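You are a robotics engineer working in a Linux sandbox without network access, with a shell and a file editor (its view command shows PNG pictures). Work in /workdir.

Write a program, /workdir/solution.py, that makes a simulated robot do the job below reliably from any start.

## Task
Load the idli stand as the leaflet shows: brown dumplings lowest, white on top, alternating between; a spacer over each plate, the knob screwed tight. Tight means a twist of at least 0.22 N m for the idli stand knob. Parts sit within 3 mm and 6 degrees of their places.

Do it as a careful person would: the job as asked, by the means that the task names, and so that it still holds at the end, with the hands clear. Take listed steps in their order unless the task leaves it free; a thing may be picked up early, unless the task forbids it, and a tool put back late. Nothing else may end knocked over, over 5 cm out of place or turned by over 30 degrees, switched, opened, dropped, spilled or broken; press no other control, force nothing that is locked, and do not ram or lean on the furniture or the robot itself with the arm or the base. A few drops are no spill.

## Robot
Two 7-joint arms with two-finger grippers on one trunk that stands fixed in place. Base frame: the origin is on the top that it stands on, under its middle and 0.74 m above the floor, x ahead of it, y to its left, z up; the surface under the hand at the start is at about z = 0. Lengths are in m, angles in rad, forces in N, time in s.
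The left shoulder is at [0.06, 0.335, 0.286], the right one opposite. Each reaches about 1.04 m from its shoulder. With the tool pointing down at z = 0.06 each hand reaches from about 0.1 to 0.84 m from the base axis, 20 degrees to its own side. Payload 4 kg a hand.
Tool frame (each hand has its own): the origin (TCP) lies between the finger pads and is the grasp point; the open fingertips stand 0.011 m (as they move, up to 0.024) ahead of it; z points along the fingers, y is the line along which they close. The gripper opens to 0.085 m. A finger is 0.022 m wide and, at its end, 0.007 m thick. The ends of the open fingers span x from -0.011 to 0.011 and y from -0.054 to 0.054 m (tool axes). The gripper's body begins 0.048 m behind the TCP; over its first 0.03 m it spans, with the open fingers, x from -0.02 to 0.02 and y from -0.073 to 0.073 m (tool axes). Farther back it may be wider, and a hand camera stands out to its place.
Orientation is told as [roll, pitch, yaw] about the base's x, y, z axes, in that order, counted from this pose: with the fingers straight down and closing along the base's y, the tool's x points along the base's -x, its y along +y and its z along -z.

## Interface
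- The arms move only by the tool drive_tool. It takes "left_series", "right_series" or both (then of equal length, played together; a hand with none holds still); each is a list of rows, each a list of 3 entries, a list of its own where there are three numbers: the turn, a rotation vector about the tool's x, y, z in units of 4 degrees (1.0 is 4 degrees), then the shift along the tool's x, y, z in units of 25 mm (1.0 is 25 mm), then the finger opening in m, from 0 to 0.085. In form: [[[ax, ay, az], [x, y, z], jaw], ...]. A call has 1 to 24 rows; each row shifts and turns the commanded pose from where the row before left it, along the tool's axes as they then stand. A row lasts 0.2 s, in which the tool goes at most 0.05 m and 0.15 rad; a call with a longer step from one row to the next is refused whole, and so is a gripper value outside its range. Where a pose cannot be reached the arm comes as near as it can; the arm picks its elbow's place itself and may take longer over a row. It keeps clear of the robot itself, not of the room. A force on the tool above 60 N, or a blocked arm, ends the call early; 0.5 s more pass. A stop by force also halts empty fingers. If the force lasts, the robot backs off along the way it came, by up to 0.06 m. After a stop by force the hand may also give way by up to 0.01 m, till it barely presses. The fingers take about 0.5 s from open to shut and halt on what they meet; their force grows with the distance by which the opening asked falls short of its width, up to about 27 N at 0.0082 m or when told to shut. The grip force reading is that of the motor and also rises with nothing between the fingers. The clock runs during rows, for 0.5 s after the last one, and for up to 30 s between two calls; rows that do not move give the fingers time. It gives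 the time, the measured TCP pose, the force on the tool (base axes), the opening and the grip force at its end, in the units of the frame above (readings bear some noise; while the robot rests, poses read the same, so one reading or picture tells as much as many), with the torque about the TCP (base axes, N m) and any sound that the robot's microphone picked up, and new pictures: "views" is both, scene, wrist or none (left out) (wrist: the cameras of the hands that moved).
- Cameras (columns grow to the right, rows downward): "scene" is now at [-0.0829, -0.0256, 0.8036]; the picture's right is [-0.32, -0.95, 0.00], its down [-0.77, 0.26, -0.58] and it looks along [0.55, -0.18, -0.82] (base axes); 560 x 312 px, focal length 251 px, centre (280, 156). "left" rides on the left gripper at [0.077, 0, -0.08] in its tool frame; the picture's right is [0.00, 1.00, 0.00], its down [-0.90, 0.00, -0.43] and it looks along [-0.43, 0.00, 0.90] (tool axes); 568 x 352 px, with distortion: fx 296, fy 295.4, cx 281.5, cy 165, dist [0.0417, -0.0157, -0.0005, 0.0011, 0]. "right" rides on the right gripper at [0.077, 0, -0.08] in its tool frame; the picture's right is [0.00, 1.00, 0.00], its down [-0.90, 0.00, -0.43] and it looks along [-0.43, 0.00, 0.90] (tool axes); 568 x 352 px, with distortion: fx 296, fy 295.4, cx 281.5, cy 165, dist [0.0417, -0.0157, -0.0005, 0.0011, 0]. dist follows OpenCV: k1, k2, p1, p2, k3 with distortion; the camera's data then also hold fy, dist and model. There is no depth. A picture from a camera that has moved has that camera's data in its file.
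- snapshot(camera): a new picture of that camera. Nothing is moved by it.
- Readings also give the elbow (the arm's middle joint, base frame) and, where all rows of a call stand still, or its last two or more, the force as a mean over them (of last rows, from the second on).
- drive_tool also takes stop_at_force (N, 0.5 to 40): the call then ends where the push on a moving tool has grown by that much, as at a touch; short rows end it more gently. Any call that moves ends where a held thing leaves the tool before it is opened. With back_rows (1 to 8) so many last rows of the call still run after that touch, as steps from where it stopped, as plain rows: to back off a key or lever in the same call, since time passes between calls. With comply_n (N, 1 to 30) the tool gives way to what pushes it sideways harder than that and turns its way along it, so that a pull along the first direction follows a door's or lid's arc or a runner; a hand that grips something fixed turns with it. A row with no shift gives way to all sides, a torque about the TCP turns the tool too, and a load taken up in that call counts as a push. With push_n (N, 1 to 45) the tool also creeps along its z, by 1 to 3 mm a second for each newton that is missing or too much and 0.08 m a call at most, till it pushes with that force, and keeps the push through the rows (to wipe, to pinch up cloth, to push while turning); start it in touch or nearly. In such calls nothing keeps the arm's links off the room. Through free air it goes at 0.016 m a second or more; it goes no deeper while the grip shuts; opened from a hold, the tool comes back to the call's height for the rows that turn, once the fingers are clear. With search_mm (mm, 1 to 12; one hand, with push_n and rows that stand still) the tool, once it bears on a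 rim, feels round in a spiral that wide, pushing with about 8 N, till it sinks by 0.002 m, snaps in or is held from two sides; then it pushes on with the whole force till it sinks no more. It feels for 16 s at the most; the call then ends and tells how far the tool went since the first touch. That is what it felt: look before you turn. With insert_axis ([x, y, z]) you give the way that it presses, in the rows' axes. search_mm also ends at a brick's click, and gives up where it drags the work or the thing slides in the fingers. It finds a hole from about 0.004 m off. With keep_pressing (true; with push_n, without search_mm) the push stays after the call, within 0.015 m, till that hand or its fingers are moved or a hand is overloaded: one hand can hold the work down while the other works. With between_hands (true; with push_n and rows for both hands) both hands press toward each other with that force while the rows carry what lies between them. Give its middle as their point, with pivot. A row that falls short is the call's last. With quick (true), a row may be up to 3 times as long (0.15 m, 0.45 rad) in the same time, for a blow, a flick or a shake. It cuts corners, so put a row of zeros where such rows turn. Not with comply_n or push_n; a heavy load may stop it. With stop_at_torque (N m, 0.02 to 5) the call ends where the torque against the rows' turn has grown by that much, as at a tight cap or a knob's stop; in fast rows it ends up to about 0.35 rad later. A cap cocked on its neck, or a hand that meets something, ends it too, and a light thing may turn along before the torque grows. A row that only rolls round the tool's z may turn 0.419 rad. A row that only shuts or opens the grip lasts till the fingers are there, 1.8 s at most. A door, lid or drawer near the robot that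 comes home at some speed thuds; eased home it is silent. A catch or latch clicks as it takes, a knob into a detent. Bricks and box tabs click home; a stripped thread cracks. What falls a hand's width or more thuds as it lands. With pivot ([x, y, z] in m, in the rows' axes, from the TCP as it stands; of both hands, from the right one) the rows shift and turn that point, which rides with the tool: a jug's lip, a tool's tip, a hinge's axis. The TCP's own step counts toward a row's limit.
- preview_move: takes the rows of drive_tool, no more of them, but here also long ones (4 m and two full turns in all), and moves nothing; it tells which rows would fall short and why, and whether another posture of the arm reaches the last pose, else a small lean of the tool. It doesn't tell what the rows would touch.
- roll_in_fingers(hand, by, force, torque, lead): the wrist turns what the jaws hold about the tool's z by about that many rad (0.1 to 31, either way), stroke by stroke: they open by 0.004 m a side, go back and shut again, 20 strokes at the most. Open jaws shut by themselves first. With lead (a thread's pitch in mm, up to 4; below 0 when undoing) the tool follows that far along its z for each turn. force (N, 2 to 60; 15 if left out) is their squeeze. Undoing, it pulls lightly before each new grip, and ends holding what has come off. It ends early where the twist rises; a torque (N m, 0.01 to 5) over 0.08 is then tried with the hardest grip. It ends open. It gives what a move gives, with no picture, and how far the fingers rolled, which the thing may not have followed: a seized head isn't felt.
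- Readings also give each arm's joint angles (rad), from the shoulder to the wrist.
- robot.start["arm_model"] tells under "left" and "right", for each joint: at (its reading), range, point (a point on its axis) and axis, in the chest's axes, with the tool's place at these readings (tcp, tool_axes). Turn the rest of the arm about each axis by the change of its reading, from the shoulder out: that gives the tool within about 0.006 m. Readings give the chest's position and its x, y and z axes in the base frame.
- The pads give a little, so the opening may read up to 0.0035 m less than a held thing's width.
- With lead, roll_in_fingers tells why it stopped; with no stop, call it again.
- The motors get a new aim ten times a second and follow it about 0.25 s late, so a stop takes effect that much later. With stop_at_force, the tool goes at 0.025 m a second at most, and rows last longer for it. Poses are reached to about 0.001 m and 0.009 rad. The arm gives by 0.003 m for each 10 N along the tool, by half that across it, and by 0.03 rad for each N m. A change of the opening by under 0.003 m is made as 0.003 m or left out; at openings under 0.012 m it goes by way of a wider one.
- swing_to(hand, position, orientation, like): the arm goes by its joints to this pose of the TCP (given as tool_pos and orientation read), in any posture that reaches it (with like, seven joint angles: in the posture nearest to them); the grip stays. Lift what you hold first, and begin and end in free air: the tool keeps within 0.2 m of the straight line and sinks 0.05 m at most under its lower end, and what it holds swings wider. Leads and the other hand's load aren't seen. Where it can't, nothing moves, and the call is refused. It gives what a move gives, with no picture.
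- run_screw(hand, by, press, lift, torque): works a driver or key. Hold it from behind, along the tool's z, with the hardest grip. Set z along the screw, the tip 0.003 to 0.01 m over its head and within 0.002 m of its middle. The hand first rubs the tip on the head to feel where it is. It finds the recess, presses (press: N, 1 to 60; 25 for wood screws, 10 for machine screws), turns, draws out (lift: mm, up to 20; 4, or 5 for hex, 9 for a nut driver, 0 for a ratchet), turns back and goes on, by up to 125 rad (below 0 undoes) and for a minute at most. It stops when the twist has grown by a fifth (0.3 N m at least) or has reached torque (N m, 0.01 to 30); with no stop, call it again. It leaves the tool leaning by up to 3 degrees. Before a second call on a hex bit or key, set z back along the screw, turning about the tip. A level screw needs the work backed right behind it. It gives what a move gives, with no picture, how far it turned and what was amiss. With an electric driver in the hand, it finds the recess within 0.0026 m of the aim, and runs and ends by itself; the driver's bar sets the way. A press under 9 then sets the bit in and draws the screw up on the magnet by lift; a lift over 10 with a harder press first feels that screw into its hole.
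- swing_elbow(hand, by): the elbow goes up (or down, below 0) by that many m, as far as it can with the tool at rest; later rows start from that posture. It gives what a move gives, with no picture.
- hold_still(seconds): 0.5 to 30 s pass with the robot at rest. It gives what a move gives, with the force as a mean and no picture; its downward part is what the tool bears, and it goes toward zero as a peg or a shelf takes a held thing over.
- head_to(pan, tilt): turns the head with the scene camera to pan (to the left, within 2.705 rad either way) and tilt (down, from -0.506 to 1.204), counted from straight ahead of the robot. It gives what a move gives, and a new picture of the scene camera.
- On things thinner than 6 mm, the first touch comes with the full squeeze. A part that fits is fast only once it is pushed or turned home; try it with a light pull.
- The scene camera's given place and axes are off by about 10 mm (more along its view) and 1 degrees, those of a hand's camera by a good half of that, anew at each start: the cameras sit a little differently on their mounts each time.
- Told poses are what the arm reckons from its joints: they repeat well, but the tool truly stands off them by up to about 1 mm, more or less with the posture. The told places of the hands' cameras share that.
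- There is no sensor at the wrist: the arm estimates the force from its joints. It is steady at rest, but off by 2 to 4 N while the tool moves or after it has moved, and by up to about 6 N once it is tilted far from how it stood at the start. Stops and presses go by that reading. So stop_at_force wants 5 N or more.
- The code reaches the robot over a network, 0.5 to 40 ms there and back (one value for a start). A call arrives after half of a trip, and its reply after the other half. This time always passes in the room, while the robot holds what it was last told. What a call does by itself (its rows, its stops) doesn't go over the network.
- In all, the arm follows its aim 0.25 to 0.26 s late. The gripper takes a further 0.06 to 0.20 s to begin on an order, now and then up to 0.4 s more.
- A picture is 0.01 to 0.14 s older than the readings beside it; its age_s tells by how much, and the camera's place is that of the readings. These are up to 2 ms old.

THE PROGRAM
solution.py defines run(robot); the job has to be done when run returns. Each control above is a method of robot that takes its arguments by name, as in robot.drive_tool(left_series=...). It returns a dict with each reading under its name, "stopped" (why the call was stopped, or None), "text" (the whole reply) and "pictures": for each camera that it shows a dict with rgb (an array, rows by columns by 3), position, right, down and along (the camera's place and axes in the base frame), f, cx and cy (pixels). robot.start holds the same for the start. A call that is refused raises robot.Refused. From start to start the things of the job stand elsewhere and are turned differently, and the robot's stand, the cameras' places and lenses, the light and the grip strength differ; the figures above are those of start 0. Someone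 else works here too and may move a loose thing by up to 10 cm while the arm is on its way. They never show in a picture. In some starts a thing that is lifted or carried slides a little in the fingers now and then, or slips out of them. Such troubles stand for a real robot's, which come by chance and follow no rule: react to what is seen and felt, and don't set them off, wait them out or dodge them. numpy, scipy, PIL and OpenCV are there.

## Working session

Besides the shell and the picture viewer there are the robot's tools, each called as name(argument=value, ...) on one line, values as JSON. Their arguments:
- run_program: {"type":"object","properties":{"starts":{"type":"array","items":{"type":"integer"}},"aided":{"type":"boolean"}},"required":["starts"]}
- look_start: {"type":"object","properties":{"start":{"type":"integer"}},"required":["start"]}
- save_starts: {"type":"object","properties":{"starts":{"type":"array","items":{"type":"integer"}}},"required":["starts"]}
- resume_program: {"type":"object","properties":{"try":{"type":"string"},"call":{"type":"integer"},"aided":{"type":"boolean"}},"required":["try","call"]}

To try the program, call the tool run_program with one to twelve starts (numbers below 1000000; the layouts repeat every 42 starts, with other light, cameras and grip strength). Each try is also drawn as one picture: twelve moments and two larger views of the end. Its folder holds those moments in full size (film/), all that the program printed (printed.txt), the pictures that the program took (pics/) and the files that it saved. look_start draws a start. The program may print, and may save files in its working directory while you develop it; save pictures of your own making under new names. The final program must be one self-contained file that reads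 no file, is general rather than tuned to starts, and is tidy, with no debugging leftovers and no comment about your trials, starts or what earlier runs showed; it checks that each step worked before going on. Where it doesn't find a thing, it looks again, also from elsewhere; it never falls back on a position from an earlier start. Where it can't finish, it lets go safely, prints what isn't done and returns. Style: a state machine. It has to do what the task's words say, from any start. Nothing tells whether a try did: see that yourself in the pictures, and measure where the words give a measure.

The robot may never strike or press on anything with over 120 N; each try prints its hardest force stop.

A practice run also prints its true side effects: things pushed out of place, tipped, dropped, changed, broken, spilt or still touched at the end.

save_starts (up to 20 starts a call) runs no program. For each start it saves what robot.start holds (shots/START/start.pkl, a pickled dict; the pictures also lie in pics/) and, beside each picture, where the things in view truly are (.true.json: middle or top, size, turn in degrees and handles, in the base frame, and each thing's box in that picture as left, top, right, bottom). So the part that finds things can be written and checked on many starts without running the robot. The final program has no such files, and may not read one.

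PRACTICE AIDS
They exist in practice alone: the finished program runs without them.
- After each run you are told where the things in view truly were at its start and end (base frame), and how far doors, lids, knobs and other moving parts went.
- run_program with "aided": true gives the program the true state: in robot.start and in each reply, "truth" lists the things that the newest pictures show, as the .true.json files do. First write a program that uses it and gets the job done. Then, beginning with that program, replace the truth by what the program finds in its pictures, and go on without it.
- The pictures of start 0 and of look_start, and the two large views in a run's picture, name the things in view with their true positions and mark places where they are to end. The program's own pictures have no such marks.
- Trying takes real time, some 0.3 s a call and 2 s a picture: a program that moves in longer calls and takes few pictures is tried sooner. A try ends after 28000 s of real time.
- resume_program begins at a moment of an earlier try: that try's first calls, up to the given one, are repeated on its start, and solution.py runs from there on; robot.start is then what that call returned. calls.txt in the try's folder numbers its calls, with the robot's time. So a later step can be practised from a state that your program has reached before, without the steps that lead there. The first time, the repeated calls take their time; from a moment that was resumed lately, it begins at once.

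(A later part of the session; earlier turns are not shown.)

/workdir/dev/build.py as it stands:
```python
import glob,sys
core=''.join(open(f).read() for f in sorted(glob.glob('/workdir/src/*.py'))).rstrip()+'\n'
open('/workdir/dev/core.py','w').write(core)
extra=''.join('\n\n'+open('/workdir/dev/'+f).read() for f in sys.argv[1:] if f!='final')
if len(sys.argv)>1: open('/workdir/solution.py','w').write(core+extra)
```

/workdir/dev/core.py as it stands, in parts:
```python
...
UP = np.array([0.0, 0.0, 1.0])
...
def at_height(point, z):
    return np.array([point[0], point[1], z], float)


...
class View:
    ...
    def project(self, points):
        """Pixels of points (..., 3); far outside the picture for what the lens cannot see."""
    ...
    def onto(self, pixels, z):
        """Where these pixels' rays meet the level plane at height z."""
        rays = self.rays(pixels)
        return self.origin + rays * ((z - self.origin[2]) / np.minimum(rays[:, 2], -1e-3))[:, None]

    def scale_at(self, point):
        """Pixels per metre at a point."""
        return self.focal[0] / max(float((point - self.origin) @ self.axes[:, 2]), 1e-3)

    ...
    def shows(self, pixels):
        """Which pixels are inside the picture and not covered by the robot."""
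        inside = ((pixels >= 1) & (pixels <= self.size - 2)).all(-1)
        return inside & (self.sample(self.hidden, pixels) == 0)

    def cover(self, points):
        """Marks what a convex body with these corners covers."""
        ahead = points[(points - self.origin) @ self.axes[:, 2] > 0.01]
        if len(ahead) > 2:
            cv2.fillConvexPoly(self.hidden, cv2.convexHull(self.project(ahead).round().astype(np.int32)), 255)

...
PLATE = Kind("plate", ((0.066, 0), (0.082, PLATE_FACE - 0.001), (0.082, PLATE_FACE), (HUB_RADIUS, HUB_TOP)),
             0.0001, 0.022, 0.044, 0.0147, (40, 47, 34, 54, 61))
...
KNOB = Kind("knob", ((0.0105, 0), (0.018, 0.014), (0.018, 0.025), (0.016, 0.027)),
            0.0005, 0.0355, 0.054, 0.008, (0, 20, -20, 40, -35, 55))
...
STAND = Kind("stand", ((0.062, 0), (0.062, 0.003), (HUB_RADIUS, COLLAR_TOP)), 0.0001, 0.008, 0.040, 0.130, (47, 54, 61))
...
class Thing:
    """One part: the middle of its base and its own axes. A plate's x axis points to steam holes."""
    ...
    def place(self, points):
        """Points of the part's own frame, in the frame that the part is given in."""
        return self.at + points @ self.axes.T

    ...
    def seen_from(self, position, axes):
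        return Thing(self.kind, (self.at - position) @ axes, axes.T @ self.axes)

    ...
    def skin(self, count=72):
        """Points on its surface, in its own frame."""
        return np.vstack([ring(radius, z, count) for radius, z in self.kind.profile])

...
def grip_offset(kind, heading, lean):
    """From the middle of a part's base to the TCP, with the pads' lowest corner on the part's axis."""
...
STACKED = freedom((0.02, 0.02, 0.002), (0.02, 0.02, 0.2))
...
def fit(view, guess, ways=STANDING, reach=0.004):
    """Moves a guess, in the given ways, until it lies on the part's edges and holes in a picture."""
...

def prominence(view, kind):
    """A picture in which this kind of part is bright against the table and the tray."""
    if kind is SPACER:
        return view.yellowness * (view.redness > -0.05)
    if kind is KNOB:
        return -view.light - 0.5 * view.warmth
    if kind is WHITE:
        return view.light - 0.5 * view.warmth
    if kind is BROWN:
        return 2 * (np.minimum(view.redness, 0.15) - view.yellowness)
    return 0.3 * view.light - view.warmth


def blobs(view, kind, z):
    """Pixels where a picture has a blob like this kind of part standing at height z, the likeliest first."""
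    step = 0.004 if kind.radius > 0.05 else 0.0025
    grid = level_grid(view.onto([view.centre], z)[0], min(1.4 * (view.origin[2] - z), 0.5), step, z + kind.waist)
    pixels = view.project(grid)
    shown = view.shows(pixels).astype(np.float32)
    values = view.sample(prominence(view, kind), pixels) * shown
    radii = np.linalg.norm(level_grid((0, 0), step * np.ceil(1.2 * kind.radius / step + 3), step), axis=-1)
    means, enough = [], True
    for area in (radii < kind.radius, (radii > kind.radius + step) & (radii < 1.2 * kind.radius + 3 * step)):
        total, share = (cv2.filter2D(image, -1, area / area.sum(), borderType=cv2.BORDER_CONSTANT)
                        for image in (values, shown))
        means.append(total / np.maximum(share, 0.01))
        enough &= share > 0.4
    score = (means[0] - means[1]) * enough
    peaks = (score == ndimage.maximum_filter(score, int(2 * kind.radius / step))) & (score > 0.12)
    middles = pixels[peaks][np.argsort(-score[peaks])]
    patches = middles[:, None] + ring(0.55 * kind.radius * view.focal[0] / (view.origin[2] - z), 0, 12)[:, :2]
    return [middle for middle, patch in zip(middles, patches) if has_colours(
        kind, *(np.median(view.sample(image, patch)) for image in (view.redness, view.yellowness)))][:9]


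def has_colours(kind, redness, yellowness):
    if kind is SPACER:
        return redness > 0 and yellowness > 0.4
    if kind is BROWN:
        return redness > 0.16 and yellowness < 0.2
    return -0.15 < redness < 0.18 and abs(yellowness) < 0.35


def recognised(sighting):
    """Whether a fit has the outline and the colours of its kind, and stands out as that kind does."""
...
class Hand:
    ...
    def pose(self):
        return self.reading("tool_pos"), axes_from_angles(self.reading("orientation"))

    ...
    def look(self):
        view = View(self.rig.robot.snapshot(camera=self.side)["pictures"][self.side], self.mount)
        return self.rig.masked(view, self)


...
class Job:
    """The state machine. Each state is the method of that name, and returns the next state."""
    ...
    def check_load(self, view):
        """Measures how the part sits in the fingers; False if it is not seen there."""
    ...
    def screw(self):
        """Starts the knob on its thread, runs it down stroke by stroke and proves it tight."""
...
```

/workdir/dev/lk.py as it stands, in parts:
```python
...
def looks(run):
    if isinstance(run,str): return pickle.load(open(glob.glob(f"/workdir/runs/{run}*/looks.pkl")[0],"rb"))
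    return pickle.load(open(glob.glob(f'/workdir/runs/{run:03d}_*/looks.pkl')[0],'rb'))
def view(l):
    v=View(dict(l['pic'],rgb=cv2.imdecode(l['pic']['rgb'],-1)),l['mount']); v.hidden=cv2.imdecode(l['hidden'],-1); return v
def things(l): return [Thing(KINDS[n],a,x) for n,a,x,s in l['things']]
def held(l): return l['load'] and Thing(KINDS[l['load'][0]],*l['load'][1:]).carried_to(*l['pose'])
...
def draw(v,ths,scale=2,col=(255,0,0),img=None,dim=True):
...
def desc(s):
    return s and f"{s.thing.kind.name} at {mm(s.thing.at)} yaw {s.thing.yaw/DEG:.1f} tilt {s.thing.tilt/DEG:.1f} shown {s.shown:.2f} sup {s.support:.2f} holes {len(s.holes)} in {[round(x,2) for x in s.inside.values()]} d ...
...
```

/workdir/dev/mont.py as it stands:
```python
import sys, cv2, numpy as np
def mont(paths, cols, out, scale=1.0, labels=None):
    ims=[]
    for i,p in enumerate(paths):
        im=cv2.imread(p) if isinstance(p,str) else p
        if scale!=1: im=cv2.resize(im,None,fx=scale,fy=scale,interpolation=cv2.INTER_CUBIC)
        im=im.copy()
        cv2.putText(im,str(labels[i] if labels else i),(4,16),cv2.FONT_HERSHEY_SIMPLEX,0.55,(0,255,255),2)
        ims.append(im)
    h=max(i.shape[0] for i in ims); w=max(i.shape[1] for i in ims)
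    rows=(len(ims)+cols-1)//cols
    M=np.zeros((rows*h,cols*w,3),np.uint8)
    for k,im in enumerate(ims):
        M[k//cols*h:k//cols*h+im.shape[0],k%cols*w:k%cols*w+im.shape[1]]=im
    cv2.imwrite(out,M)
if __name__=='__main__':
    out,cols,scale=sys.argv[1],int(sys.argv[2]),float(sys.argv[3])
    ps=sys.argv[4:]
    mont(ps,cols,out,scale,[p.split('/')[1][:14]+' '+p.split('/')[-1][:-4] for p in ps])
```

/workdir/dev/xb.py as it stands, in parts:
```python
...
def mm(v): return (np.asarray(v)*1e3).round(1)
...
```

```bash
cd /workdir; cat runs/031_start*/log.txt
```

```text
r b 0 | d0 35.7/0.6 34.4/0.9 34.1/0.9 | d2 36.0/0.5 33.2/1.8 33.2/1.7 | d4 36.3/0.5 34.4/1.1 34.1/0.8
r b 10 | d0 35.7/0.1 34.7/0.7 32.5/1.5 | d2 36.0/0.1 35.3/0.1 33.5/0.4 | d4 35.3/0.1 34.7/1.1 32.5/1.5
r b 20 | d0 36.0/0.1 35.3/0.4 33.5/1.4 | d2 35.7/1.3 34.7/0.7 32.9/1.2 | d4 36.0/0.2 33.5/1.4 33.5/1.6
r b 10 | d0 35.7/0.6 36.0/0.0! 34.4/0.2 | d2 35.3/0.0 34.4/0.2 33.5/0.4 | d4 35.7/0.1 34.7/0.5 34.1/0.5
r b 10 | d0 35.7/0.1 34.7/0.5 34.4/1.6 | d2 36.0/0.0 35.3/0.0 33.5/1.3 | d4 35.3/0.1 34.4/0.5 34.1/1.4
r w 20 | d0 36.0/0.3 33.2/1.4 32.9/1.9 | d2 35.7/0.7 33.2/1.2 32.9/1.9 | d4 36.0/0.3 33.2/1.6 33.2/2.2
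r b 0 | d0 36.0/0.2 35.3/0.7 32.9/2.0 | d2 35.7/0.1 33.2/1.6 33.2/1.0 | d4 36.0/0.5 33.2/1.7 32.9/1.5
r w 10 | d0 36.0/0.4 33.2/2.0 33.2/1.5 | d2 36.0/0.3 33.2/0.9 33.2/1.1 | d4 36.3/0.7 34.4/0.7 34.1/1.4
l w 20 | d0 35.7/0.3 34.7/0.4 32.9/1.5 | d2 36.0/0.6 33.2/1.8 33.5/1.7 | d4 35.7/0.9 34.7/1.3 33.2/1.6
l w 0 | d0 35.7/0.0 35.3/0.6 32.9/1.5 | d2 35.7/0.2 33.2/1.5 32.9/1.3 | d4 36.0/1.4 32.9/1.4 32.9/1.9
l w 10 | d0 35.7/0.0 34.7/1.0 32.5/1.6 | d2 35.7/1.0 34.7/1.2 32.5/1.5 | d4 35.3/0.5 34.7/0.8 32.5/1.7
l w 20 | d0 35.3/0.6 34.4/0.2 34.1/2.0 | d2 36.0/0.0 33.2/1.4 32.9/1.6 | d4 35.7/0.2 34.7/0.5 32.5/2.0
r b 0 | d0 35.5/1.1 34.3/0.6 33.9/0.4 | d2 35.9/0.3 35.1/0.2 33.1/1.6 | d4 35.9/0.2 33.1/1.1 33.1/1.6
r b 10 | d0 35.9/0.0 33.1/1.0 32.8/1.9 | d2 35.5/0.0 34.7/0.0! 32.0/2.0 | d4 35.5/0.1 34.7/0.3 32.0/1.1
r b 20 | d0 35.9/0.0 35.1/0.8 33.1/0.8 | d2 35.1/0.1 34.7/0.5 33.9/0.5 | d4 35.5/0.1 35.1/0.9 33.1/0.1!
r b 0 | d0 35.9/0.0 34.3/1.0 33.5/1.1 | d2 35.5/0.0 34.7/0.8 32.4/1.9 | d4 35.5/0.8 34.7/0.8 32.4/1.4
r b 10 | d0 35.9/0.0 35.1/0.6 33.9/1.0 | d2 35.9/0.8 33.1/1.1 32.8/1.6 | d4 35.9/0.4 33.1/1.7 33.5/1.0
r w 20 | d0 35.5/0.3 34.7/0.4 32.4/1.7 | d2 35.1/0.6 34.3/0.7 33.9/1.5 | d4 35.9/0.8 33.1/1.4 33.5/1.4
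r b 0 | d0 35.5/0.2 34.7/1.0 32.8/1.6 | d2 35.5/0.2 34.7/1.5 32.8/1.3 | d4 35.5/0.2 35.1/1.5 32.8/1.9
r w 10 | d0 35.5/0.0 35.1/0.3 32.8/1.5 | d2 35.5/0.4 34.7/0.6 34.7/3.2! | d4 35.5/0.6 34.7/1.0 33.1/0.0!
l w 20 | d0 35.5/0.8 34.7/0.5 33.9/1.1 | d2 35.9/0.3 33.1/1.8 33.1/1.9 | d4 35.9/1.1 35.5/0.1! 33.9/0.8
l w 0 | d0 35.9/0.1 34.7/0.1 32.0/1.6 | d2 35.9/0.1 35.1/0.0 32.0/1.9 | d4 35.9/0.1 35.1/1.2 33.5/1.1
l w 10 | d0 35.5/0.9 34.7/0.9 34.7/0.1! | d2 35.5/0.1 34.3/0.0 33.9/0.4 | d4 35.5/0.0 34.7/0.2 33.9/1.2
l w 20 | d0 35.9/0.1 34.7/0.2 33.9/0.0 | d2 35.9/0.2 34.7/0.1 33.9/0.2 | d4 35.9/0.1 34.7/0.1 33.9/0.1
```

```bash
cd /workdir; sed -n 905,912p runs/029_start6*/calls.txt; cat > dev/x6.py <<'E'
def run(robot):
    np.set_printoptions(precision=1,suppress=True,linewidth=200)
    log=open('log.txt','w',buffering=1); n=[0]
    class R:
        Refused=robot.Refused; start=robot.start
        def __getattr__(s,name):
            def f(**kw):
                r=getattr(robot,name)(**kw); n[0]+=1; S=SIDE
                rows=kw.get(S+'_series',[]); sh=np.sum([x[1] for x in rows],0)*25 if rows else 0
                print(n[0],len(rows),'dz',np.round(sh,1),{k:v for k,v in kw.items() if 'series' not in k and k!='insert_axis'},mm(r[S+'_tool_pos']),'Fz',r[S+'_ft_force'][2],'Tz',r[S+'_wrist_torque'][2],'w',r[S+'_width'],'j7',r[S+'_joint angles'][6],(r.get('stopped') or '')[:30],file=log)
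                return r
            return f
    SIDE='right'
    st=dict(robot.start)
    if 'arm_model' not in st: print('no model',list(st))
    job=Job(R()); W=job.world; h=job.hand=job.rig.hands[SIDE]; h.opening=0.0
    W.stand=Thing(STAND,np.array([0.312,0.1701,0])); W.stack=[Thing(PLATE,np.array([0.312,0.1701,0.11]))]; job.done=18
    h.load=Thing(KNOB,h.pose[0]-grip_offset(KNOB,0.0,0.0)).seen_from(*h.pose)
    job.check_load(h.look())
    try: job.screw()
    except Trouble as e: print(e)
E
python3 dev/build.py xb.py x6.py; ls runs | grep 029
```

```text
905 1433.3 s swing_to
906 1435.2 s swing_to
907 1436.0 s drive_tool
908 1436.0 s snapshot
909 1437.6 s drive_tool
910 1438.3 s drive_tool
911 1439.8 s drive_tool
912 1441.2 s drive_tool
029_start1
029_start2
029_start3
029_start6
```

resume_program(try="029_start6", call=908)

```text
start 6: the program crashed; ended at 1436 s after 1 calls; force stops 0; side effects: idli knob is still touched; picture: runs/032_start6/film.png
truly, at the start (base frame, m): idli stand foot middle [0.311, 0.17, 0.081], turned -92.0 degrees; idli plate middle [0.231, 0.348, 0.013], turned -88.0 degrees; ragi dumpling middle [0.277, 0.017, 0.021], turned -99.0 degrees; ragi dumpling middle [0.334, -0.061, 0.021], turned -62.0 degrees; ragi dumpling middle [0.392, -0.138, 0.021], turned -25.0 degrees; ragi dumpling middle [0.247, -0.185, 0.021], turned 12.0 degrees; idli plate middle [0.42, 0.38, 0.013], turned -70.0 degrees; ragi dumpling middle [0.412, -0.004, 0.021], turned 49.0 degrees; rice dumpling middle [0.267, -0.051, 0.021], turned 86.0 degrees; ragi dumpling middle [0.324, -0.128, 0.021], turned 123.0 degrees; rice dumpling middle [0.381, -0.205, 0.021], turned 160.0 degrees; idli plate middle [0.35, 0.62,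 0.013], turned -101.0 degrees; brass spacer middle [0.068, 0.236, 0.009], turned -111.0 degrees; rice dumpling middle [0.345, 0.006, 0.021], turned -163.0 degrees; rice dumpling middle [0.402, -0.071, 0.021], turned -126.0 degrees; rice dumpling middle [0.257, -0.118, 0.021], turned -89.0 degrees
truly, at the end (base frame, m): idli stand foot middle [0.312, 0.17, 0.081], turned -92.0 degrees; idli plate middle [0.312, 0.169, 0.035], turned -90.0 degrees; ragi dumpling middle [0.343, 0.202, 0.041], turned -130.0 degrees; ragi dumpling middle [0.279, 0.137, 0.041], turned -22.0 degrees; ragi dumpling middle [0.313, 0.216, 0.085], turned -49.0 degrees; ragi dumpling middle [0.31, 0.122, 0.085], turned 145.0 degrees; idli plate middle [0.311, 0.17, 0.079], turned -45.0 degrees; brass spacer middle [0.313, 0.17, 0.145], turned -12.0 degrees; ragi dumpling middle [0.28, 0.203, 0.037], turned -160.0 degrees; rice dumpling middle [0.357, 0.169, 0.085], turned 25.0 degrees; rice dumpling middle [0.345, 0.202, 0.129], turned 159.0 degrees; idli plate middle [0.312, 0.17, 0.123], turned 180.0 degrees; rice dumpling middle [0.266, 0.169, 0.085], turned -131.0 degrees; rice dumpling middle [0.281, 0.203, 0.129], turned -105.0 degrees; rice dumpling middle [0.28, 0.138, 0.129], turned -118.0 degrees; rice dumpling middle [0.345, 0.138, 0.129], turned -100.0 degrees
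Traceback (most recent call last):
  File "solution.py", line 1977, in run
    job.check_load(h.look())
                   ~~~~~~^^
  File "solution.py", line 1307, in look
    view = View(self.rig.robot.snapshot(camera=self.side)["pictures"][self.side], self.mount)
                ~~~~~~~~~~~~~~~~~~~~~~~^^^^^^^^^^^^^^^^^^
  File "solution.py", line 1968, in f
    print(n[0],len(rows),'dz',np.round(sh,1),{k:v for k,v in kw.items() if 'series' not in k and k!='insert_axis'},mm(r[S+'_tool_pos']),'Fz',r[S+'_ft_force'][2],'Tz',r[S+'_wrist_torque'][2],'w',r[S+'_width'],'j7',r[S+'_joint angles'][6],(r.get('stopped') or '')[:30],file=log)
                                                                                                                      ~^^^^^^^^^^^^^^^
KeyError: 'right_tool_pos'
```

```bash
cd /workdir; sed -i 's/r=getattr(robot,name)(\*\*kw); n\[0\]+=1; S=SIDE/r=getattr(robot,name)(**kw); n[0]+=1; S=SIDE\n                if name=="snapshot": return r/' dev/x6.py; python3 dev/build.py xb.py x6.py
```

```text
(no output)
```

resume_program(try="029_start6", call=908)

```text
start 6: the program ran to its end; ended at 1563 s after 50 calls; force stops 0; side effects: none; picture: runs/033_start6/film.png
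truly, at the start (base frame, m): idli stand foot middle [0.311, 0.17, 0.081], turned -92.0 degrees; idli plate middle [0.231, 0.348, 0.013], turned -88.0 degrees; ragi dumpling middle [0.277, 0.017, 0.021], turned -99.0 degrees; ragi dumpling middle [0.334, -0.061, 0.021], turned -62.0 degrees; ragi dumpling middle [0.392, -0.138, 0.021], turned -25.0 degrees; ragi dumpling middle [0.247, -0.185, 0.021], turned 12.0 degrees; idli plate middle [0.42, 0.38, 0.013], turned -70.0 degrees; ragi dumpling middle [0.412, -0.004, 0.021], turned 49.0 degrees; rice dumpling middle [0.267, -0.051, 0.021], turned 86.0 degrees; ragi dumpling middle [0.324, -0.128, 0.021], turned 123.0 degrees; rice dumpling middle [0.381, -0.205, 0.021], turned 160.0 degrees; idli plate middle [0.35, 0.62, 0.013], turned -101.0 degrees; brass spacer middle [0.068, 0.236, 0.009], turned -111.0 degrees; rice dumpling middle [0.345, 0.006, 0.021], turned -163.0 degrees; rice dumpling middle [0.402, -0.071, 0.021], turned -126.0 degrees; rice dumpling middle [0.257, -0.118, 0.021], turned -89.0 degrees
truly, at the end (base frame, m): idli stand foot middle [0.316, 0.174, 0.081], turned -102.0 degrees; idli plate middle [0.315, 0.175, 0.035], turned -101.0 degrees; ragi dumpling middle [0.353, 0.201, 0.041], turned -141.0 degrees; ragi dumpling middle [0.325, 0.22, 0.085], turned -59.0 degrees; ragi dumpling middle [0.305, 0.129, 0.085], turned 134.0 degrees; idli plate middle [0.315, 0.175, 0.079], turned -56.0 degrees; brass spacer middle [0.316, 0.175, 0.145], turned -22.0 degrees; rice dumpling middle [0.354, 0.201, 0.129], turned 149.0 degrees; idli plate middle [0.316, 0.175, 0.123], turned 169.0 degrees; rice dumpling middle [0.291, 0.213, 0.129], turned -116.0 degrees; rice dumpling middle [0.278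, 0.15, 0.129], turned -129.0 degrees; rice dumpling middle [0.342, 0.137, 0.129], turned -110.0 degrees; idli stand knob middle [0.316, 0.174, 0.17], turned 13.0 degrees; leaflet middle [0.617, 0.151, 0.133], turned -91.0 degrees; dumpling tray middle [0.329, -0.094, 0.005], turned -99.0 degrees
the right hand did not get there (it fell short)
```

```bash
cd /workdir; cat runs/033_*/log.txt | sed 's/ \+/ /g' | cut -c1-170
```

```text
2 3 dz [-2.3 1.6 56.2] {} [312.5 172.5 198.2] Fz 0.2 Tz -0.08 w 0.0351 j7 2.749 
3 1 dz [ 0. -0.3 -1. ] {} [312.5 172.4 199.9] Fz -0.8 Tz -0.03 w 0.0351 j7 2.749 
4 1 dz [-0.1 -0.2 0.4] {} [312.5 172.4 199.7] Fz -1.0 Tz -0.02 w 0.0351 j7 2.749 
5 5 dz [ 0. 0. 14.] {'stop_at_force': 6} [312.5 170.8 192.3] Fz -1.2 Tz 0.12 w 0.0351 j7 2.749 stopped in row 5 (right hand):
6 4 dz [0. 0. 0.] {'push_n': 6} [312.5 170.9 192.3] Fz 6.5 Tz 0.13 w 0.0351 j7 2.747 
7 23 dz [0. 0. 0.] {'push_n': 6} [315. 173.7 191. ] Fz 6.0 Tz -0.05 w 0.0351 j7 -2.313 
8 1 dz [ 0. -0. -1.8] {} [314.9 173.6 191.1] Fz 3.4 Tz -0.02 w 0.0351 j7 -2.313 
9 2 dz [0. 0. 0.] {} [315. 173.7 191. ] Fz 0.7 Tz -0.02 w 0.0536 j7 -2.313 
10 14 dz [0. 0. 0.] {} [313. 172.2 188.1] Fz 0.8 Tz -0.08 w 0.0536 j7 1.899 
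11 1 dz [0. 0. 2.2] {} [313.3 172.4 186.8] Fz 2.5 Tz -0.03 w 0.0536 j7 1.895 
12 1 dz [-1.7 0.3 -1.6] {} [314.2 173.6 187.9] Fz 2.1 Tz -0.04 w 0.0536 j7 1.901 
13 1 dz [-0.6 -0.2 -0.7] {} [315.1 173.6 188.7] Fz 2.3 Tz -0.03 w 0.0536 j7 1.902 
14 2 dz [0. 0. 0.] {} [315.5 172.7 188.9] Fz 2.2 Tz 0.02 w 0.0356 j7 1.906 
15 21 dz [0. 0. 0.] {'push_n': 10, 'stop_at_torque': 0.45} [315.1 173.4 187.7] Fz 10.6 Tz 0.04 w 0.0356 j7 -2.339 
16 1 dz [-0. 0. -3.] {} [315. 173.4 187.7] Fz 6.2 Tz 0.04 w 0.0356 j7 -2.339 
17 2 dz [0. 0. 0.] {} [315. 173.4 187.6] Fz 1.5 Tz 0.0 w 0.0543 j7 -2.339 
18 14 dz [0. 0. 0.] {} [315. 173.7 184.5] Fz 0.1 Tz -0.03 w 0.0549 j7 2.288 
19 1 dz [-0.2 0.3 -1.1] {} [314.8 173.6 185. ] Fz -0.6 Tz 0.08 w 0.0549 j7 2.281 
20 1 dz [-0.2 -0.1 -3. ] {} [314.7 173.5 188.5] Fz -0.3 Tz -0.04 w 0.0549 j7 2.285 
21 2 dz [0. 0. 0.] {} [315.4 173. 188.8] Fz 0.2 Tz -0.1 w 0.0356 j7 2.285 
22 22 dz [0. 0. 0.] {'push_n': 10, 'stop_at_torque': 0.45} [315.4 173.9 187.4] Fz 10.4 Tz 0.07 w 0.0356 j7 -2.314 
23 1 dz [ 0. 0. -3.] {} [315.4 173.8 187.4] Fz 5.2 Tz 0.05 w 0.0356 j7 -2.318 
24 2 dz [0. 0. 0.] {} [315.4 173.9 187.4] Fz 0.5 Tz -0.01 w 0.0536 j7 -2.316 
25 14 dz [0. 0. 0.] {} [315.5 173.7 183.9] Fz 0.4 Tz 0.07 w 0.0536 j7 2.346 
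26 1 dz [ 0.4 0.2 -1.4] {} [314.9 174. 186.3] Fz 0.1 Tz 0.02 w 0.0536 j7 2.344 
27 1 dz [ 0.1 -0.2 -2. ] {} [315.1 173.9 187.7] Fz -0.5 Tz 0.0 w 0.0536 j7 2.346 
28 1 dz [ 0.2 -0. -0.9] {} [314.9 173.6 188.5] Fz -0.2 Tz -0.01 w 0.0536 j7 2.346 
29 2 dz [0. 0. 0.] {} [314.5 172.4 189. ] Fz 0.2 Tz 0.06 w 0.0356 j7 2.344 
30 22 dz [0. 0. 0.] {'push_n': 10, 'stop_at_torque': 0.45} [316. 172.7 187.7] Fz 12.2 Tz -0.08 w 0.0356 j7 -2.292 
31 1 dz [-0. 0. -3.] {} [316. 172.8 187.7] Fz 8.1 Tz -0.09 w 0.0356 j7 -2.292 
32 2 dz [0. 0. 0.] {} [316. 172.7 187.7] Fz 0.8 Tz -0.12 w 0.0536 j7 -2.292 
33 13 dz [0. 0. 0.] {} [314.7 172.9 183.9] Fz 0.3 Tz -0.01 w 0.0536 j7 2.253 
34 1 dz [-0.1 1.4 -1.1] {} [313.8 174.8 184.4] Fz 0.0 Tz -0.01 w 0.0536 j7 2.258 
35 1 dz [ 0. -1.3 -3.5] {} [315. 173.8 188.5] Fz -0.4 Tz 0.01 w 0.0536 j7 2.264 
36 2 dz [0. 0. 0.] {} [315.1 173.2 188.4] Fz 0.0 Tz -0.05 w 0.0356 j7 2.262 
37 22 dz [0. 0. 0.] {'push_n': 10, 'stop_at_torque': 0.45} [315.6 173.1 187.3] Fz 9.8 Tz 0.06 w 0.0356 j7 -2.314 
38 1 dz [-0. -0. -3.] {} [315.6 173.1 187.3] Fz 5.7 Tz 0.06 w 0.0356 j7 -2.314 
39 2 dz [0. 0. 0.] {} [315.6 173.1 187.3] Fz -0.6 Tz 0.03 w 0.0549 j7 -2.314 
40 14 dz [0. 0. 0.] {} [313.8 174. 183.9] Fz 0.2 Tz -0.02 w 0.0549 j7 2.344 
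41 1 dz [-0.1 0.8 -1.5] {} [313.5 174. 185.4] Fz 0.5 Tz 0.03 w 0.0549 j7 2.34 
42 1 dz [-0.5 -1.1 -2.7] {} [315.2 174.1 188.1] Fz 0.0 Tz 0.0 w 0.0549 j7 2.347 
43 1 dz [ 0.4 -0.1 -0.5] {} [315. 172.9 187.9] Fz 0.4 Tz -0.01 w 0.0549 j7 2.346 
44 1 dz [-0.5 0.4 -0.7] {} [315.3 174.2 189.2] Fz 0.0 Tz -0.09 w 0.0549 j7 2.347 
45 2 dz [0. 0. 0.] {} [315.6 173.9 189.3] Fz 0.5 Tz -0.12 w 0.0351 j7 2.347 
46 22 dz [0. 0. 0.] {'push_n': 20, 'stop_at_torque': 0.45} [315.7 174.3 187.7] Fz 18.9 Tz 0.17 w 0.0351 j7 -2.3 
47 1 dz [ 0. 0. -6.] {} [315.7 174.3 187.7] Fz 9.8 Tz 0.16 w 0.0351 j7 -2.3 
48 2 dz [0. 0. 0.] {} [315.7 174.2 187.7] Fz -1.5 Tz 0.14 w 0.0536 j7 -2.3 
49 14 dz [0. 0. 0.] {} [315.2 173.5 180.2] Fz 1.5 Tz 0.04 w 0.0536 j7 2.248 
50 1 dz [ 0.9 0.1 -1.1] {} [314. 173.6 181.2] Fz 1.4 Tz -0.05 w 0.0541 j7 2.243 
```

```bash
cd /workdir; grep -h "carry.*stand is not" runs/029_start2*/log.txt | cut -c1-40 | tr '\n' ';'; cd dev; cat > z2.py <<'E'
from lk import *
ims=[]
for run,idx in (('029_start6',(37,56,160)),('029_start2',(None,))):
    ls=looks(run)
    if idx[0] is None: idx=[i for i,l in enumerate(ls) if l['state']=='carry' and l['load'] and l['load'][0]=='spacer'][1::5][:3]
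    for i in idx:
        l=ls[i]; v=view(l); T=things(l); top=[t for t,x in zip(T,l['things']) if x[3] and t.kind is PLATE][-1]
        h=held(l); v.cover(h.place(1.1*h.skin(24)))
        print(run,i,desc(fit(v,top,STACKED,0.007)))
        im=draw(v,[top,h],1); cv2.putText(im,f"{i} #{l['done']}",(5,18),0,0.6,(0,0,255),2); ims.append(im)
cv2.imwrite('m1.png',np.vstack([np.hstack(ims[:3]),np.hstack(ims[3:6])])[...,::-1])
E
python3 z2.py
```

```text
carry [247] looks 62-62 TROUBLE the stan;carry [252] looks 64-64 TROUBLE the stan;carry [280] looks 68-68 TROUBLE the stan;carry [285] looks 70-70 TROUBLE the stan;carry [309] looks 74-74 TROUBLE the stan;carry [314] looks 76-76 TROUBLE the stan;carry [345] looks 86-86 TROUBLE the stan;carry [350] looks 88-88 TROUBLE the stan;carry [368] looks 92-92 TROUBLE the stan;carry [373] looks 94-94 TROUBLE the stan;029_start6 37 plate at [311.5 169.9  22. ] yaw 2.1 tilt 0.2 shown 0.31 sup 1.00 holes 5 in [4.56, 0.1, -0.01, 0.12] dl 0.18 dw -0.46
029_start6 56 plate at [312.7 169.4  21.4] yaw -10.3 tilt 0.2 shown 0.31 sup 1.00 holes 2 in [4.55, 0.08, -0.02, 0.11] dl 0.05 dw -0.35
029_start6 160 plate at [309.9 170.5 109.1] yaw 77.9 tilt 0.6 shown 0.35 sup 1.00 holes 1 in [4.9, 0.08, -0.02, 0.11] dl 0.34 dw -0.27
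029_start2 62 plate at [356.4 130.   64.5] yaw 5.4 tilt 0.5 shown 0.38 sup 1.00 holes 4 in [5.09, 0.22, 0.07, 0.08] dl 0.72 dw -0.55
029_start2 76 plate at [356.3 129.4  68.3] yaw 4.9 tilt 0.3 shown 0.42 sup 1.00 holes 5 in [4.96, 0.21, 0.07, 0.05] dl 0.42 dw -0.39
029_start2 104 plate at [355.5 129.7  66.3] yaw 5.6 tilt 0.2 shown 0.46 sup 1.00 holes 6 in [5.01, 0.21, 0.06, 0.07] dl 0.43 dw -0.38
```

View /workdir/dev/m1.png

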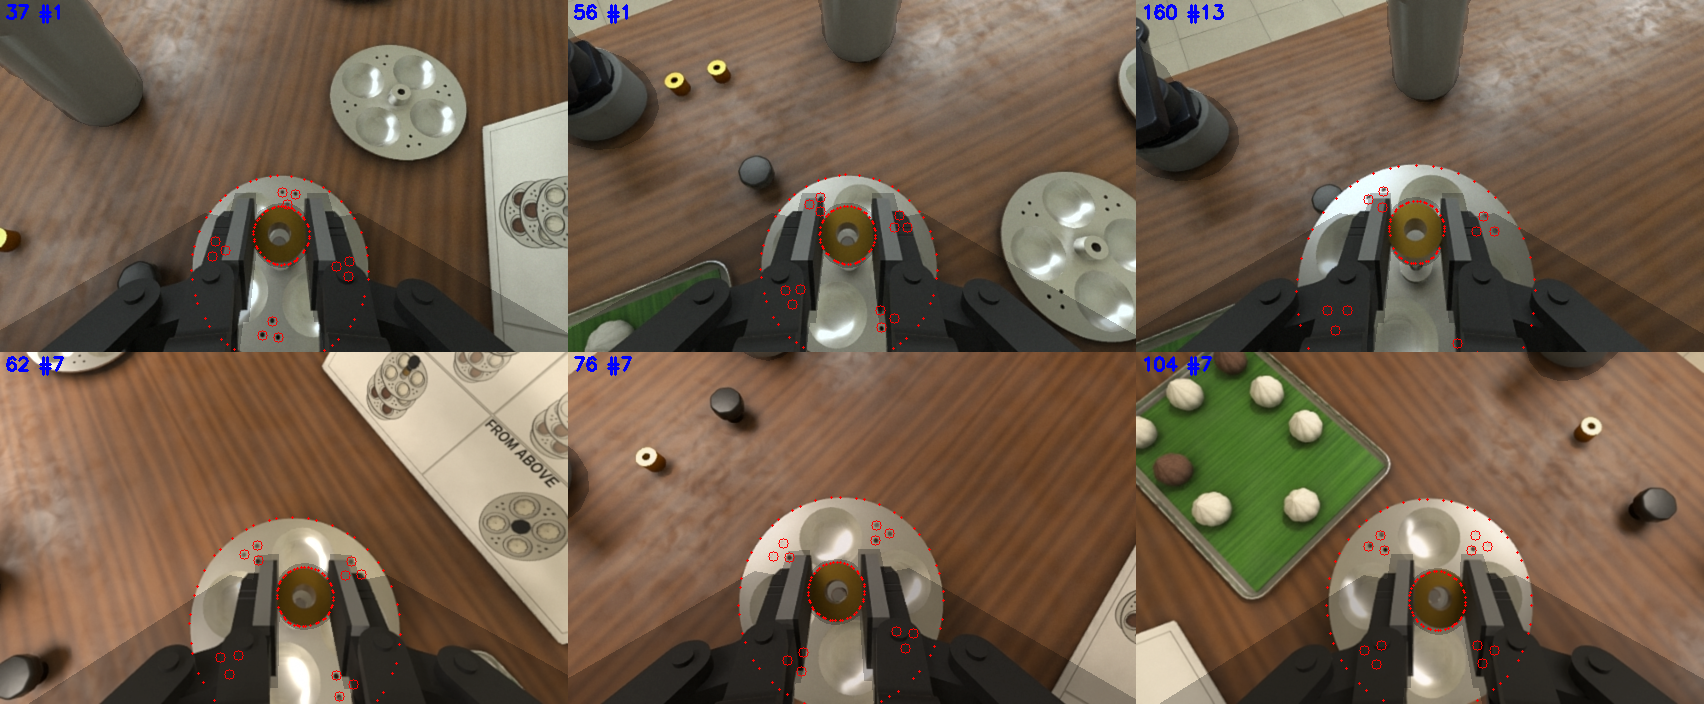

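```bash
cd /workdir; head -8 runs/029_start1*/log.txt | cut -c1-160; cat src/e_room.py; python3 dev/lk.py 029_start1 1 2 3 4 5 6
```

```text
survey [0] looks 0-1 t29 r16 table [307. 193.   0.] 270 leaflet [634.5 153.    0. ] tray [334.5 -62.4   0. ] 86
search [12] looks 2-9 TROUBLE no free way for the right arm []
recover [28] looks 10-9 t80 r62 
choose [31] looks 10-9 t80 r62 
search [31] looks 10-21 TROUBLE no free way for the right arm []
recover [55] looks 22-21 t142 r120 
choose [58] looks 22-21 t142 r120 
search [58] looks 22-33 TROUBLE no free way for the right arm []

# ---------------------------------------------------------------- the room

TABLE_SIZE = np.array([1.35, 0.87])
LEAFLET_WIDTH, LEAFLET_DEPTH, LEAFLET_LEAN, LEAFLET_HEIGHT = 0.42, 0.215, 0.145, 0.266
TRAY_SIZE, TRAY_FLOOR, TRAY_RIM = np.array([0.292, 0.224]), 0.004, 0.013


@dataclass
class Patch:
    """A rectangle lying level: its middle, the heading of its length, its length and width."""
    centre: np.ndarray
    heading: float
    size: np.ndarray

    def local(self, points):
        return (np.asarray(points) - self.centre) @ turn(2, self.heading)

    def world(self, points):
        return np.asarray(points, float) @ turn(2, self.heading).T + self.centre

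    def inset(self, points):
        """How far inside the rectangle the points are; negative outside."""
        return (self.size / 2 - np.abs(self.local(points)[..., :2])).min(-1)


def level_grid(centre, half, step, z=0.0):
    ticks = np.arange(-half, half + step / 2, step)
    x, y = np.meshgrid(centre[0] + ticks, centre[1] + ticks)
    return np.stack([x, y, np.full_like(x, z)], -1)


def vote(views, measure, points):
    """The mean of a per-pixel measure over the views that show each point; 0 where none does."""
    total, weight = np.zeros(points.shape[:-1]), np.zeros(points.shape[:-1])
    for view in views:
        pixels = view.project(points)
        shown = view.shows(pixels)
        total += shown * view.sample(measure(view), pixels)
        weight += shown
    return total / np.maximum(weight, 1)


def best_patch(score, grid, size, headings):
    """The rectangle of this size that collects most of a score given on a level grid."""
    step = grid[0, 1, 0] - grid[0, 0, 0]
    middle = (len(score) - 1) / 2
    box = tuple(int(n) for n in 2 * np.round(size / step / 2 - 0.5) + 1)
    best = (-np.inf, None)
    for heading in headings:
        spin = cv2.getRotationMatrix2D((middle, middle), heading / DEG, 1)
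        turned = cv2.warpAffine(score.astype(np.float32), spin, score.shape)
        _, value, _, cell = cv2.minMaxLoc(cv2.boxFilter(turned, -1, box, borderType=cv2.BORDER_CONSTANT))
        if value > best[0]:
            centre = grid.mean((0, 1)) + turn(2, heading) @ np.r_[(np.array(cell) - middle) * step, 0]
            best = (value, Patch(at_height(centre, 0), heading, size))
    return best


def woodiness(view):
    """From -0.4 on grey things to 1 on the table's top."""
    return np.clip((view.warmth - np.percentile(view.warmth, 12) - 0.26) / 0.15, -0.4, 1).astype(np.float32)


def leafiness(view):
    """From -1 to 1 on the green leaf of the tray."""
    return np.clip((-view.redness - 0.07) / 0.08, -1, 1)


def find_table(views):
    grid = level_grid((0.2, 0), 1.5, 0.01)
    return best_patch(vote(views, woodiness, grid), grid, TABLE_SIZE, np.arange(0, 180, 1.5) * DEG)[1]


def find_leaflet(views, table):
    """The table turned so that its y axis points to the leaflet's side, and the leaflet's footprint."""
    across = np.linspace(-1, 1, 21) * LEAFLET_WIDTH / 2
    sheet = np.array([(x, LEAFLET_LEAN * s, LEAFLET_HEIGHT * s) for x in across for s in (0.04, 0.12, 0.2, 0.3)])
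    before = np.array([(x, -0.012, 0) for x in across])
    beside = np.array([(side * (LEAFLET_WIDTH / 2 + out), LEAFLET_LEAN * s, LEAFLET_HEIGHT * s)
                       for side in (-1, 1) for out in (0.012, 0.03) for s in np.linspace(0, 0.3, 8)])
    points = np.vstack([sheet, before, beside])
    weights = np.r_[np.full(len(sheet), -1.0), np.full(len(before), 2.0), np.full(len(beside), 1.0)]
    feet = np.array([(x, table.size[1] / 2 - LEAFLET_DEPTH + y, 0)
                     for x in np.arange(-0.45, 0.45, 0.01) for y in np.arange(-0.04, 0.041, 0.005)])
    options = []
    for heading in (table.heading, table.heading + np.pi):
        turned = Patch(table.centre, heading, table.size)
        scores = vote(views, woodiness, turned.world(feet[:, None] + points)) @ weights
        options.append((scores.max(), turned, feet[scores.argmax()]))
    _, table, foot = max(options, key=lambda option: option[0])
    centre = table.world(foot + [0, LEAFLET_DEPTH / 2, 0])
    return table, Patch(centre, table.heading, np.array([LEAFLET_WIDTH, LEAFLET_DEPTH]))


def refine_leaflet(views, leaflet):
    """Moves the leaflet's footprint until the sheet's lower edges lie where wood turns to paper."""
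    half, foot = LEAFLET_WIDTH / 2, -LEAFLET_DEPTH / 2
    edges = [((x, foot, 0), (0, 1, 0)) for x in np.linspace(-half, half, 20)]
    edges += [((side * half, foot + LEAFLET_LEAN * s, LEAFLET_HEIGHT * s), (-side, 0, 0))
              for side in (-1, 1) for s in np.linspace(0.03, 0.3, 5)]
    points, inward = np.array(edges, float).swapaxes(0, 1)
    shifts = level_grid((0, 0), 0.036, 0.003).reshape(-1, 1, 3)
    best = (6.0, leaflet)
    for heading in leaflet.heading + np.arange(-3, 3.1) * DEG:
        turned = Patch(leaflet.centre, heading, leaflet.size)
        steps = np.zeros((len(shifts), len(points)))
        for view in views:
            paper, wood = (view.project(turned.world(shifts + points + side * inward)) for side in (0.003, -0.003))
            step = view.sample(view.light - view.warmth, paper) - view.sample(view.light - view.warmth, wood)
            steps += np.clip(step, 0, 1.2) * view.shows(paper) * view.shows(wood)
        scores = steps.sum(1)
        if scores.max() > best[0]:
            best = (scores.max(), Patch(turned.world(shifts[scores.argmax(), 0]), heading, leaflet.size))
    return best[1]


def find_tray(views, around, half, step):
    grid = level_grid(around, half, step, TRAY_FLOOR)
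    leaf = best_patch(vote(views, leafiness, grid), grid, TRAY_SIZE - 0.02, np.arange(0, 180, 2) * DEG)[1]
    return Patch(leaf.centre, leaf.heading, TRAY_SIZE)
```

View /workdir/dev/m1.png

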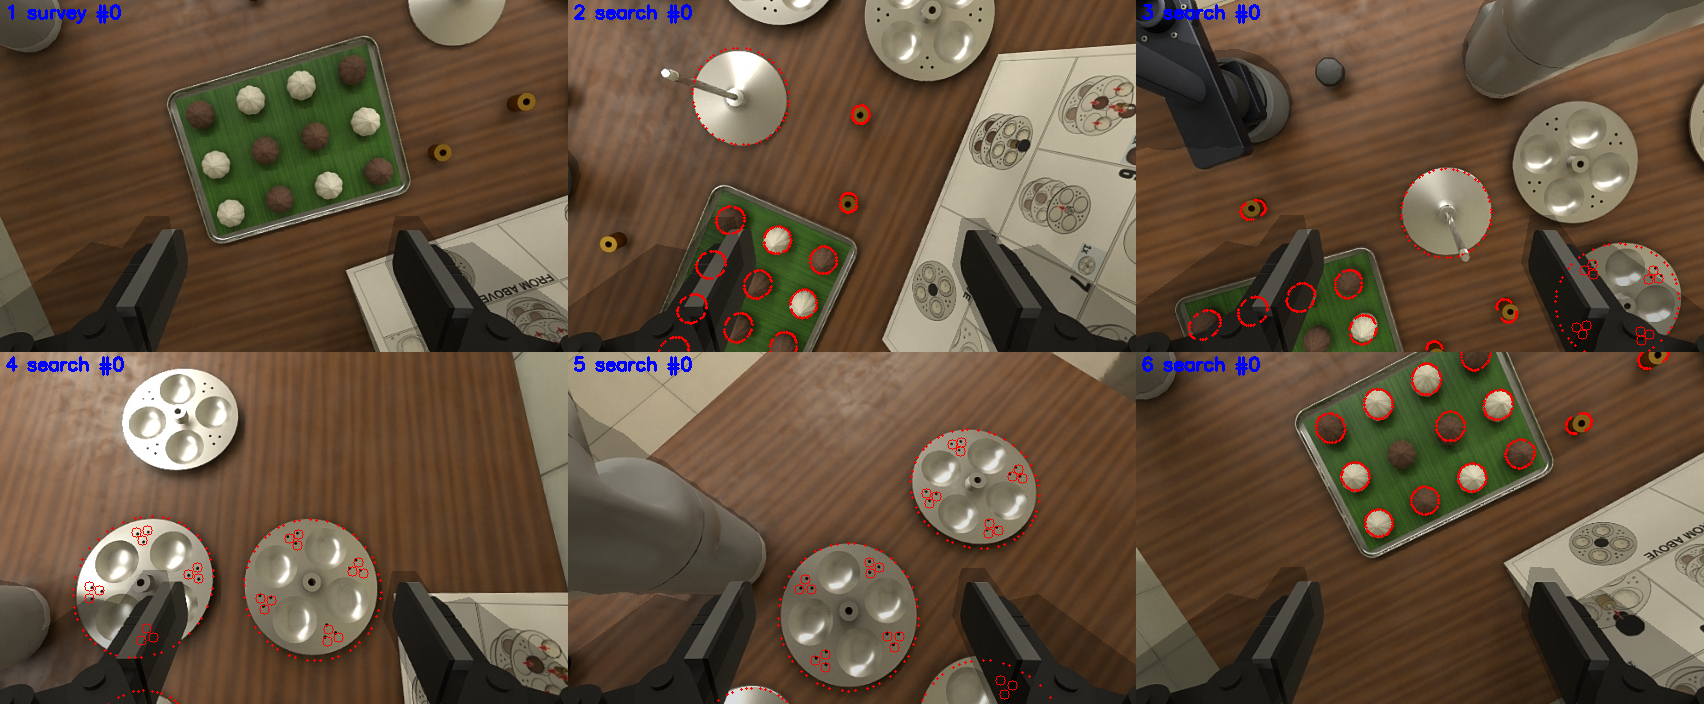

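```bash
cd /workdir/dev; cat > z3.py <<'E'
from lk import *
for run in ('029_start1','029_start6','029_start2','029_start3'):
  ls=looks(run)
  K=[t.at for l in ls for t in things(l) if t.kind is KNOB]
  k=K[len(K)//2] if K else None
  if run=='029_start1': v=view(ls[3]); k=at_height(v.onto([[194,72]],KNOB.waist)[0],0)
  print(run,mm(k)); n=0
  for i,l in enumerate(ls):
    v=view(l); p=v.project(k+0.02*UP)
    if not v.shows(p) or l['load'] or v.scale_at(k)<600: continue
    b=[q for q in blobs(v,KNOB,0.) if np.linalg.norm(q-p)<20]
    s=fit(v,Thing(KNOB,at_height(v.onto([b[0]],KNOB.waist)[0],0) if b else k),reach=0.005)
    if not (b and recognised(s)): print('  ',i,len(b),desc(s)); n+=1
    else: print('  ok',i,end='')
    if n>5: break
  print()
E
python3 z3.py | cut -c1-260
```

```text
029_start1 [  9.5 120.8   0. ]
   3 0 knob at [  9.3 120.8   0. ] yaw -9.8 tilt 0.0 shown 1.00 sup 0.96 holes 0 in [4.38, 0.1, 0.02, 0.05] dl -0.10 dw -0.40
   7 0 knob at [  8.5 117.8   0. ] yaw 1.3 tilt 0.0 shown 0.56 sup 1.00 holes 0 in [4.29, 0.12, 0.03, 0.05] dl -0.23 dw -0.32
   15 0 knob at [  9.  121.6   0. ] yaw -11.6 tilt 0.0 shown 1.00 sup 1.00 holes 0 in [4.34, 0.1, 0.02, 0.05] dl -0.10 dw -0.39
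   19 0 knob at [  8.6 118.1   0. ] yaw 5.2 tilt 0.0 shown 0.56 sup 1.00 holes 0 in [4.29, 0.12, 0.04, 0.05] dl -0.21 dw -0.33
   27 0 knob at [  9.2 121.9   0. ] yaw -5.1 tilt 0.0 shown 1.00 sup 0.98 holes 0 in [4.32, 0.1, 0.02, 0.05] dl -0.09 dw -0.40
   31 0 knob at [  9.1 118.2   0. ] yaw 6.6 tilt 0.0 shown 0.60 sup 1.00 holes 0 in [4.42, 0.11, 0.04, 0.05] dl -0.22 dw -0.32

029_start6 [182.8 129.1   0. ]
  ok 0   2 0 knob at [181.6 133.4   0. ] yaw -4.6 tilt 0.0 shown 1.00 sup 0.83 holes 0 in [4.38, -0.01, -0.03, 0.06] dl -0.20 dw -0.31
  ok 3  ok 7   10 1 knob at [186.5 131.    0. ] yaw -2.8 tilt 0.0 shown 0.73 sup 0.69 holes 0 in [3.72, 0.23, 0.06, 0.1] dl -0.37 dw -0.36
  ok 11  ok 12  ok 13   14 0 knob at [181.7 133.4   0. ] yaw -3.3 tilt 0.0 shown 1.00 sup 0.88 holes 0 in [4.31, -0.01, -0.04, 0.06] dl -0.21 dw -0.31
  ok 15  ok 19   22 1 knob at [184.5 131.5   0. ] yaw -0.9 tilt 0.0 shown 0.71 sup 0.62 holes 0 in [3.62, 0.17, 0.03, 0.1] dl -0.42 dw -0.42
  ok 23   25 0 knob at [180.3 128.5   0. ] yaw 2.2 tilt 0.0 shown 0.62 sup 0.53 holes 0 in [3.85, 0.44, 0.19, 0.06] dl -0.30 dw -0.03
   29 0 knob at [184.9 135.7   0. ] yaw -24.0 tilt 0.0 shown 1.00 sup 1.00 holes 0 in [3.76, 0.12, -0.0, 0.12] dl -0.42 dw -0.50

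029_start2 [119.  213.9   0. ]
   2 0 knob at [118.7 214.7   0. ] yaw -3.5 tilt 0.0 shown 0.75 sup 0.44 holes 0 in [3.81, 0.52, 0.25, 0.01] dl -0.77 dw 0.13
   3 0 None
   7 0 knob at [117.  215.3   0. ] yaw 0.0 tilt 0.0 shown 0.58 sup 0.54 holes 0 in [3.81, 0.25, 0.1, 0.03] dl 0.06 dw -0.60
   9 0 None
   10 1 knob at [122.5 207.7   0. ] yaw 1.2 tilt 0.0 shown 1.00 sup 0.48 holes 0 in [3.96, 0.21, 0.09, 0.03] dl -0.42 dw -0.38
  ok 13   14 0 None

029_start3 [ 90.4 -57.2   0. ]
  ok 3  ok 22  ok 23  ok 26  ok 27   40 1 knob at [ 98.3 -46.7   0. ] yaw 5.4 tilt 0.0 shown 0.71 sup 0.74 holes 0 in [3.58, 0.64, 0.27, 0.08] dl -0.73 dw 0.04
   52 0 knob at [ 88.6 -57.1   0. ] yaw 31.5 tilt 0.0 shown 1.00 sup 1.00 holes 0 in [4.0, 0.17, 0.02, 0.14] dl -0.35 dw -0.43
  ok 58   67 1 knob at [ 91.  -56.9   0. ] yaw 38.1 tilt 0.0 shown 1.00 sup 0.56 holes 0 in [3.91, 0.16, 0.03, 0.1] dl -0.40 dw -0.44
   70 1 knob at [ 96.8 -48.7   0. ] yaw -1.7 tilt 0.0 shown 1.00 sup 0.48 holes 0 in [3.76, 0.39, 0.12, 0.1] dl -0.43 dw -0.18
   71 1 knob at [ 99.1 -46.    0. ] yaw 1.8 tilt 0.0 shown 1.00 sup 0.54 holes 0 in [3.9, 0.4, 0.14, 0.1] dl -0.40 dw -0.11
  ok 73  ok 87   112 0 knob at [ 91.8 -54.4   0. ] yaw 23.8 tilt 0.0 shown 0.58 sup 1.00 holes 0 in [3.3, 0.56, 0.24, 0.08] dl -0.89 dw -0.13
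```

```bash
cd /workdir/dev; cat > z4.py <<'E'
from lk import *
import core
src=open('core.py').read(); a=src.index('def blobs'); b=src.index('def has_colours')
for name,pro in (('old',lambda v,k:-v.light-0.5*v.warmth),('w1',lambda v,k:-v.light-v.warmth),('w2',lambda v,k:-0.5*v.light-v.warmth)):
  ns=dict(vars(core)); exec(src[a:b].replace('[:9]',''),ns); ns['prominence']=pro; out=[]
  for run,k,idx in (('029_start1',(9.3,120.8),(3,7,15,19)),('029_start6',(182.8,131),(2,10,14,22,29,3,7)),('029_start3',(90,-57),(52,3,22,112))):
    ls=looks(run)
    for i in idx:
        v=view(ls[i]); p=v.project(np.r_[k,20]/1e3); B=ns['blobs'](v,KNOB,0.)
        out.append(f"{next((j for j,q in enumerate(B) if np.linalg.norm(q-p)<20),'-')}/{len(B)}")
  print(name,*out)
E
python3 z4.py
```

```text
old -/10 -/9 -/8 -/11 -/16 0/5 -/18 0/6 -/12 1/17 0/7 -/5 2/10 0/5 -/3
w1 4/11 -/11 2/11 -/10 -/20 0/6 -/19 0/5 0/9 1/15 1/8 -/7 1/10 1/2 -/6
w2 3/13 5/13 2/13 5/14 1/11 0/7 1/12 0/7 0/4 1/11 1/14 0/12 1/11 1/2 0/9
```

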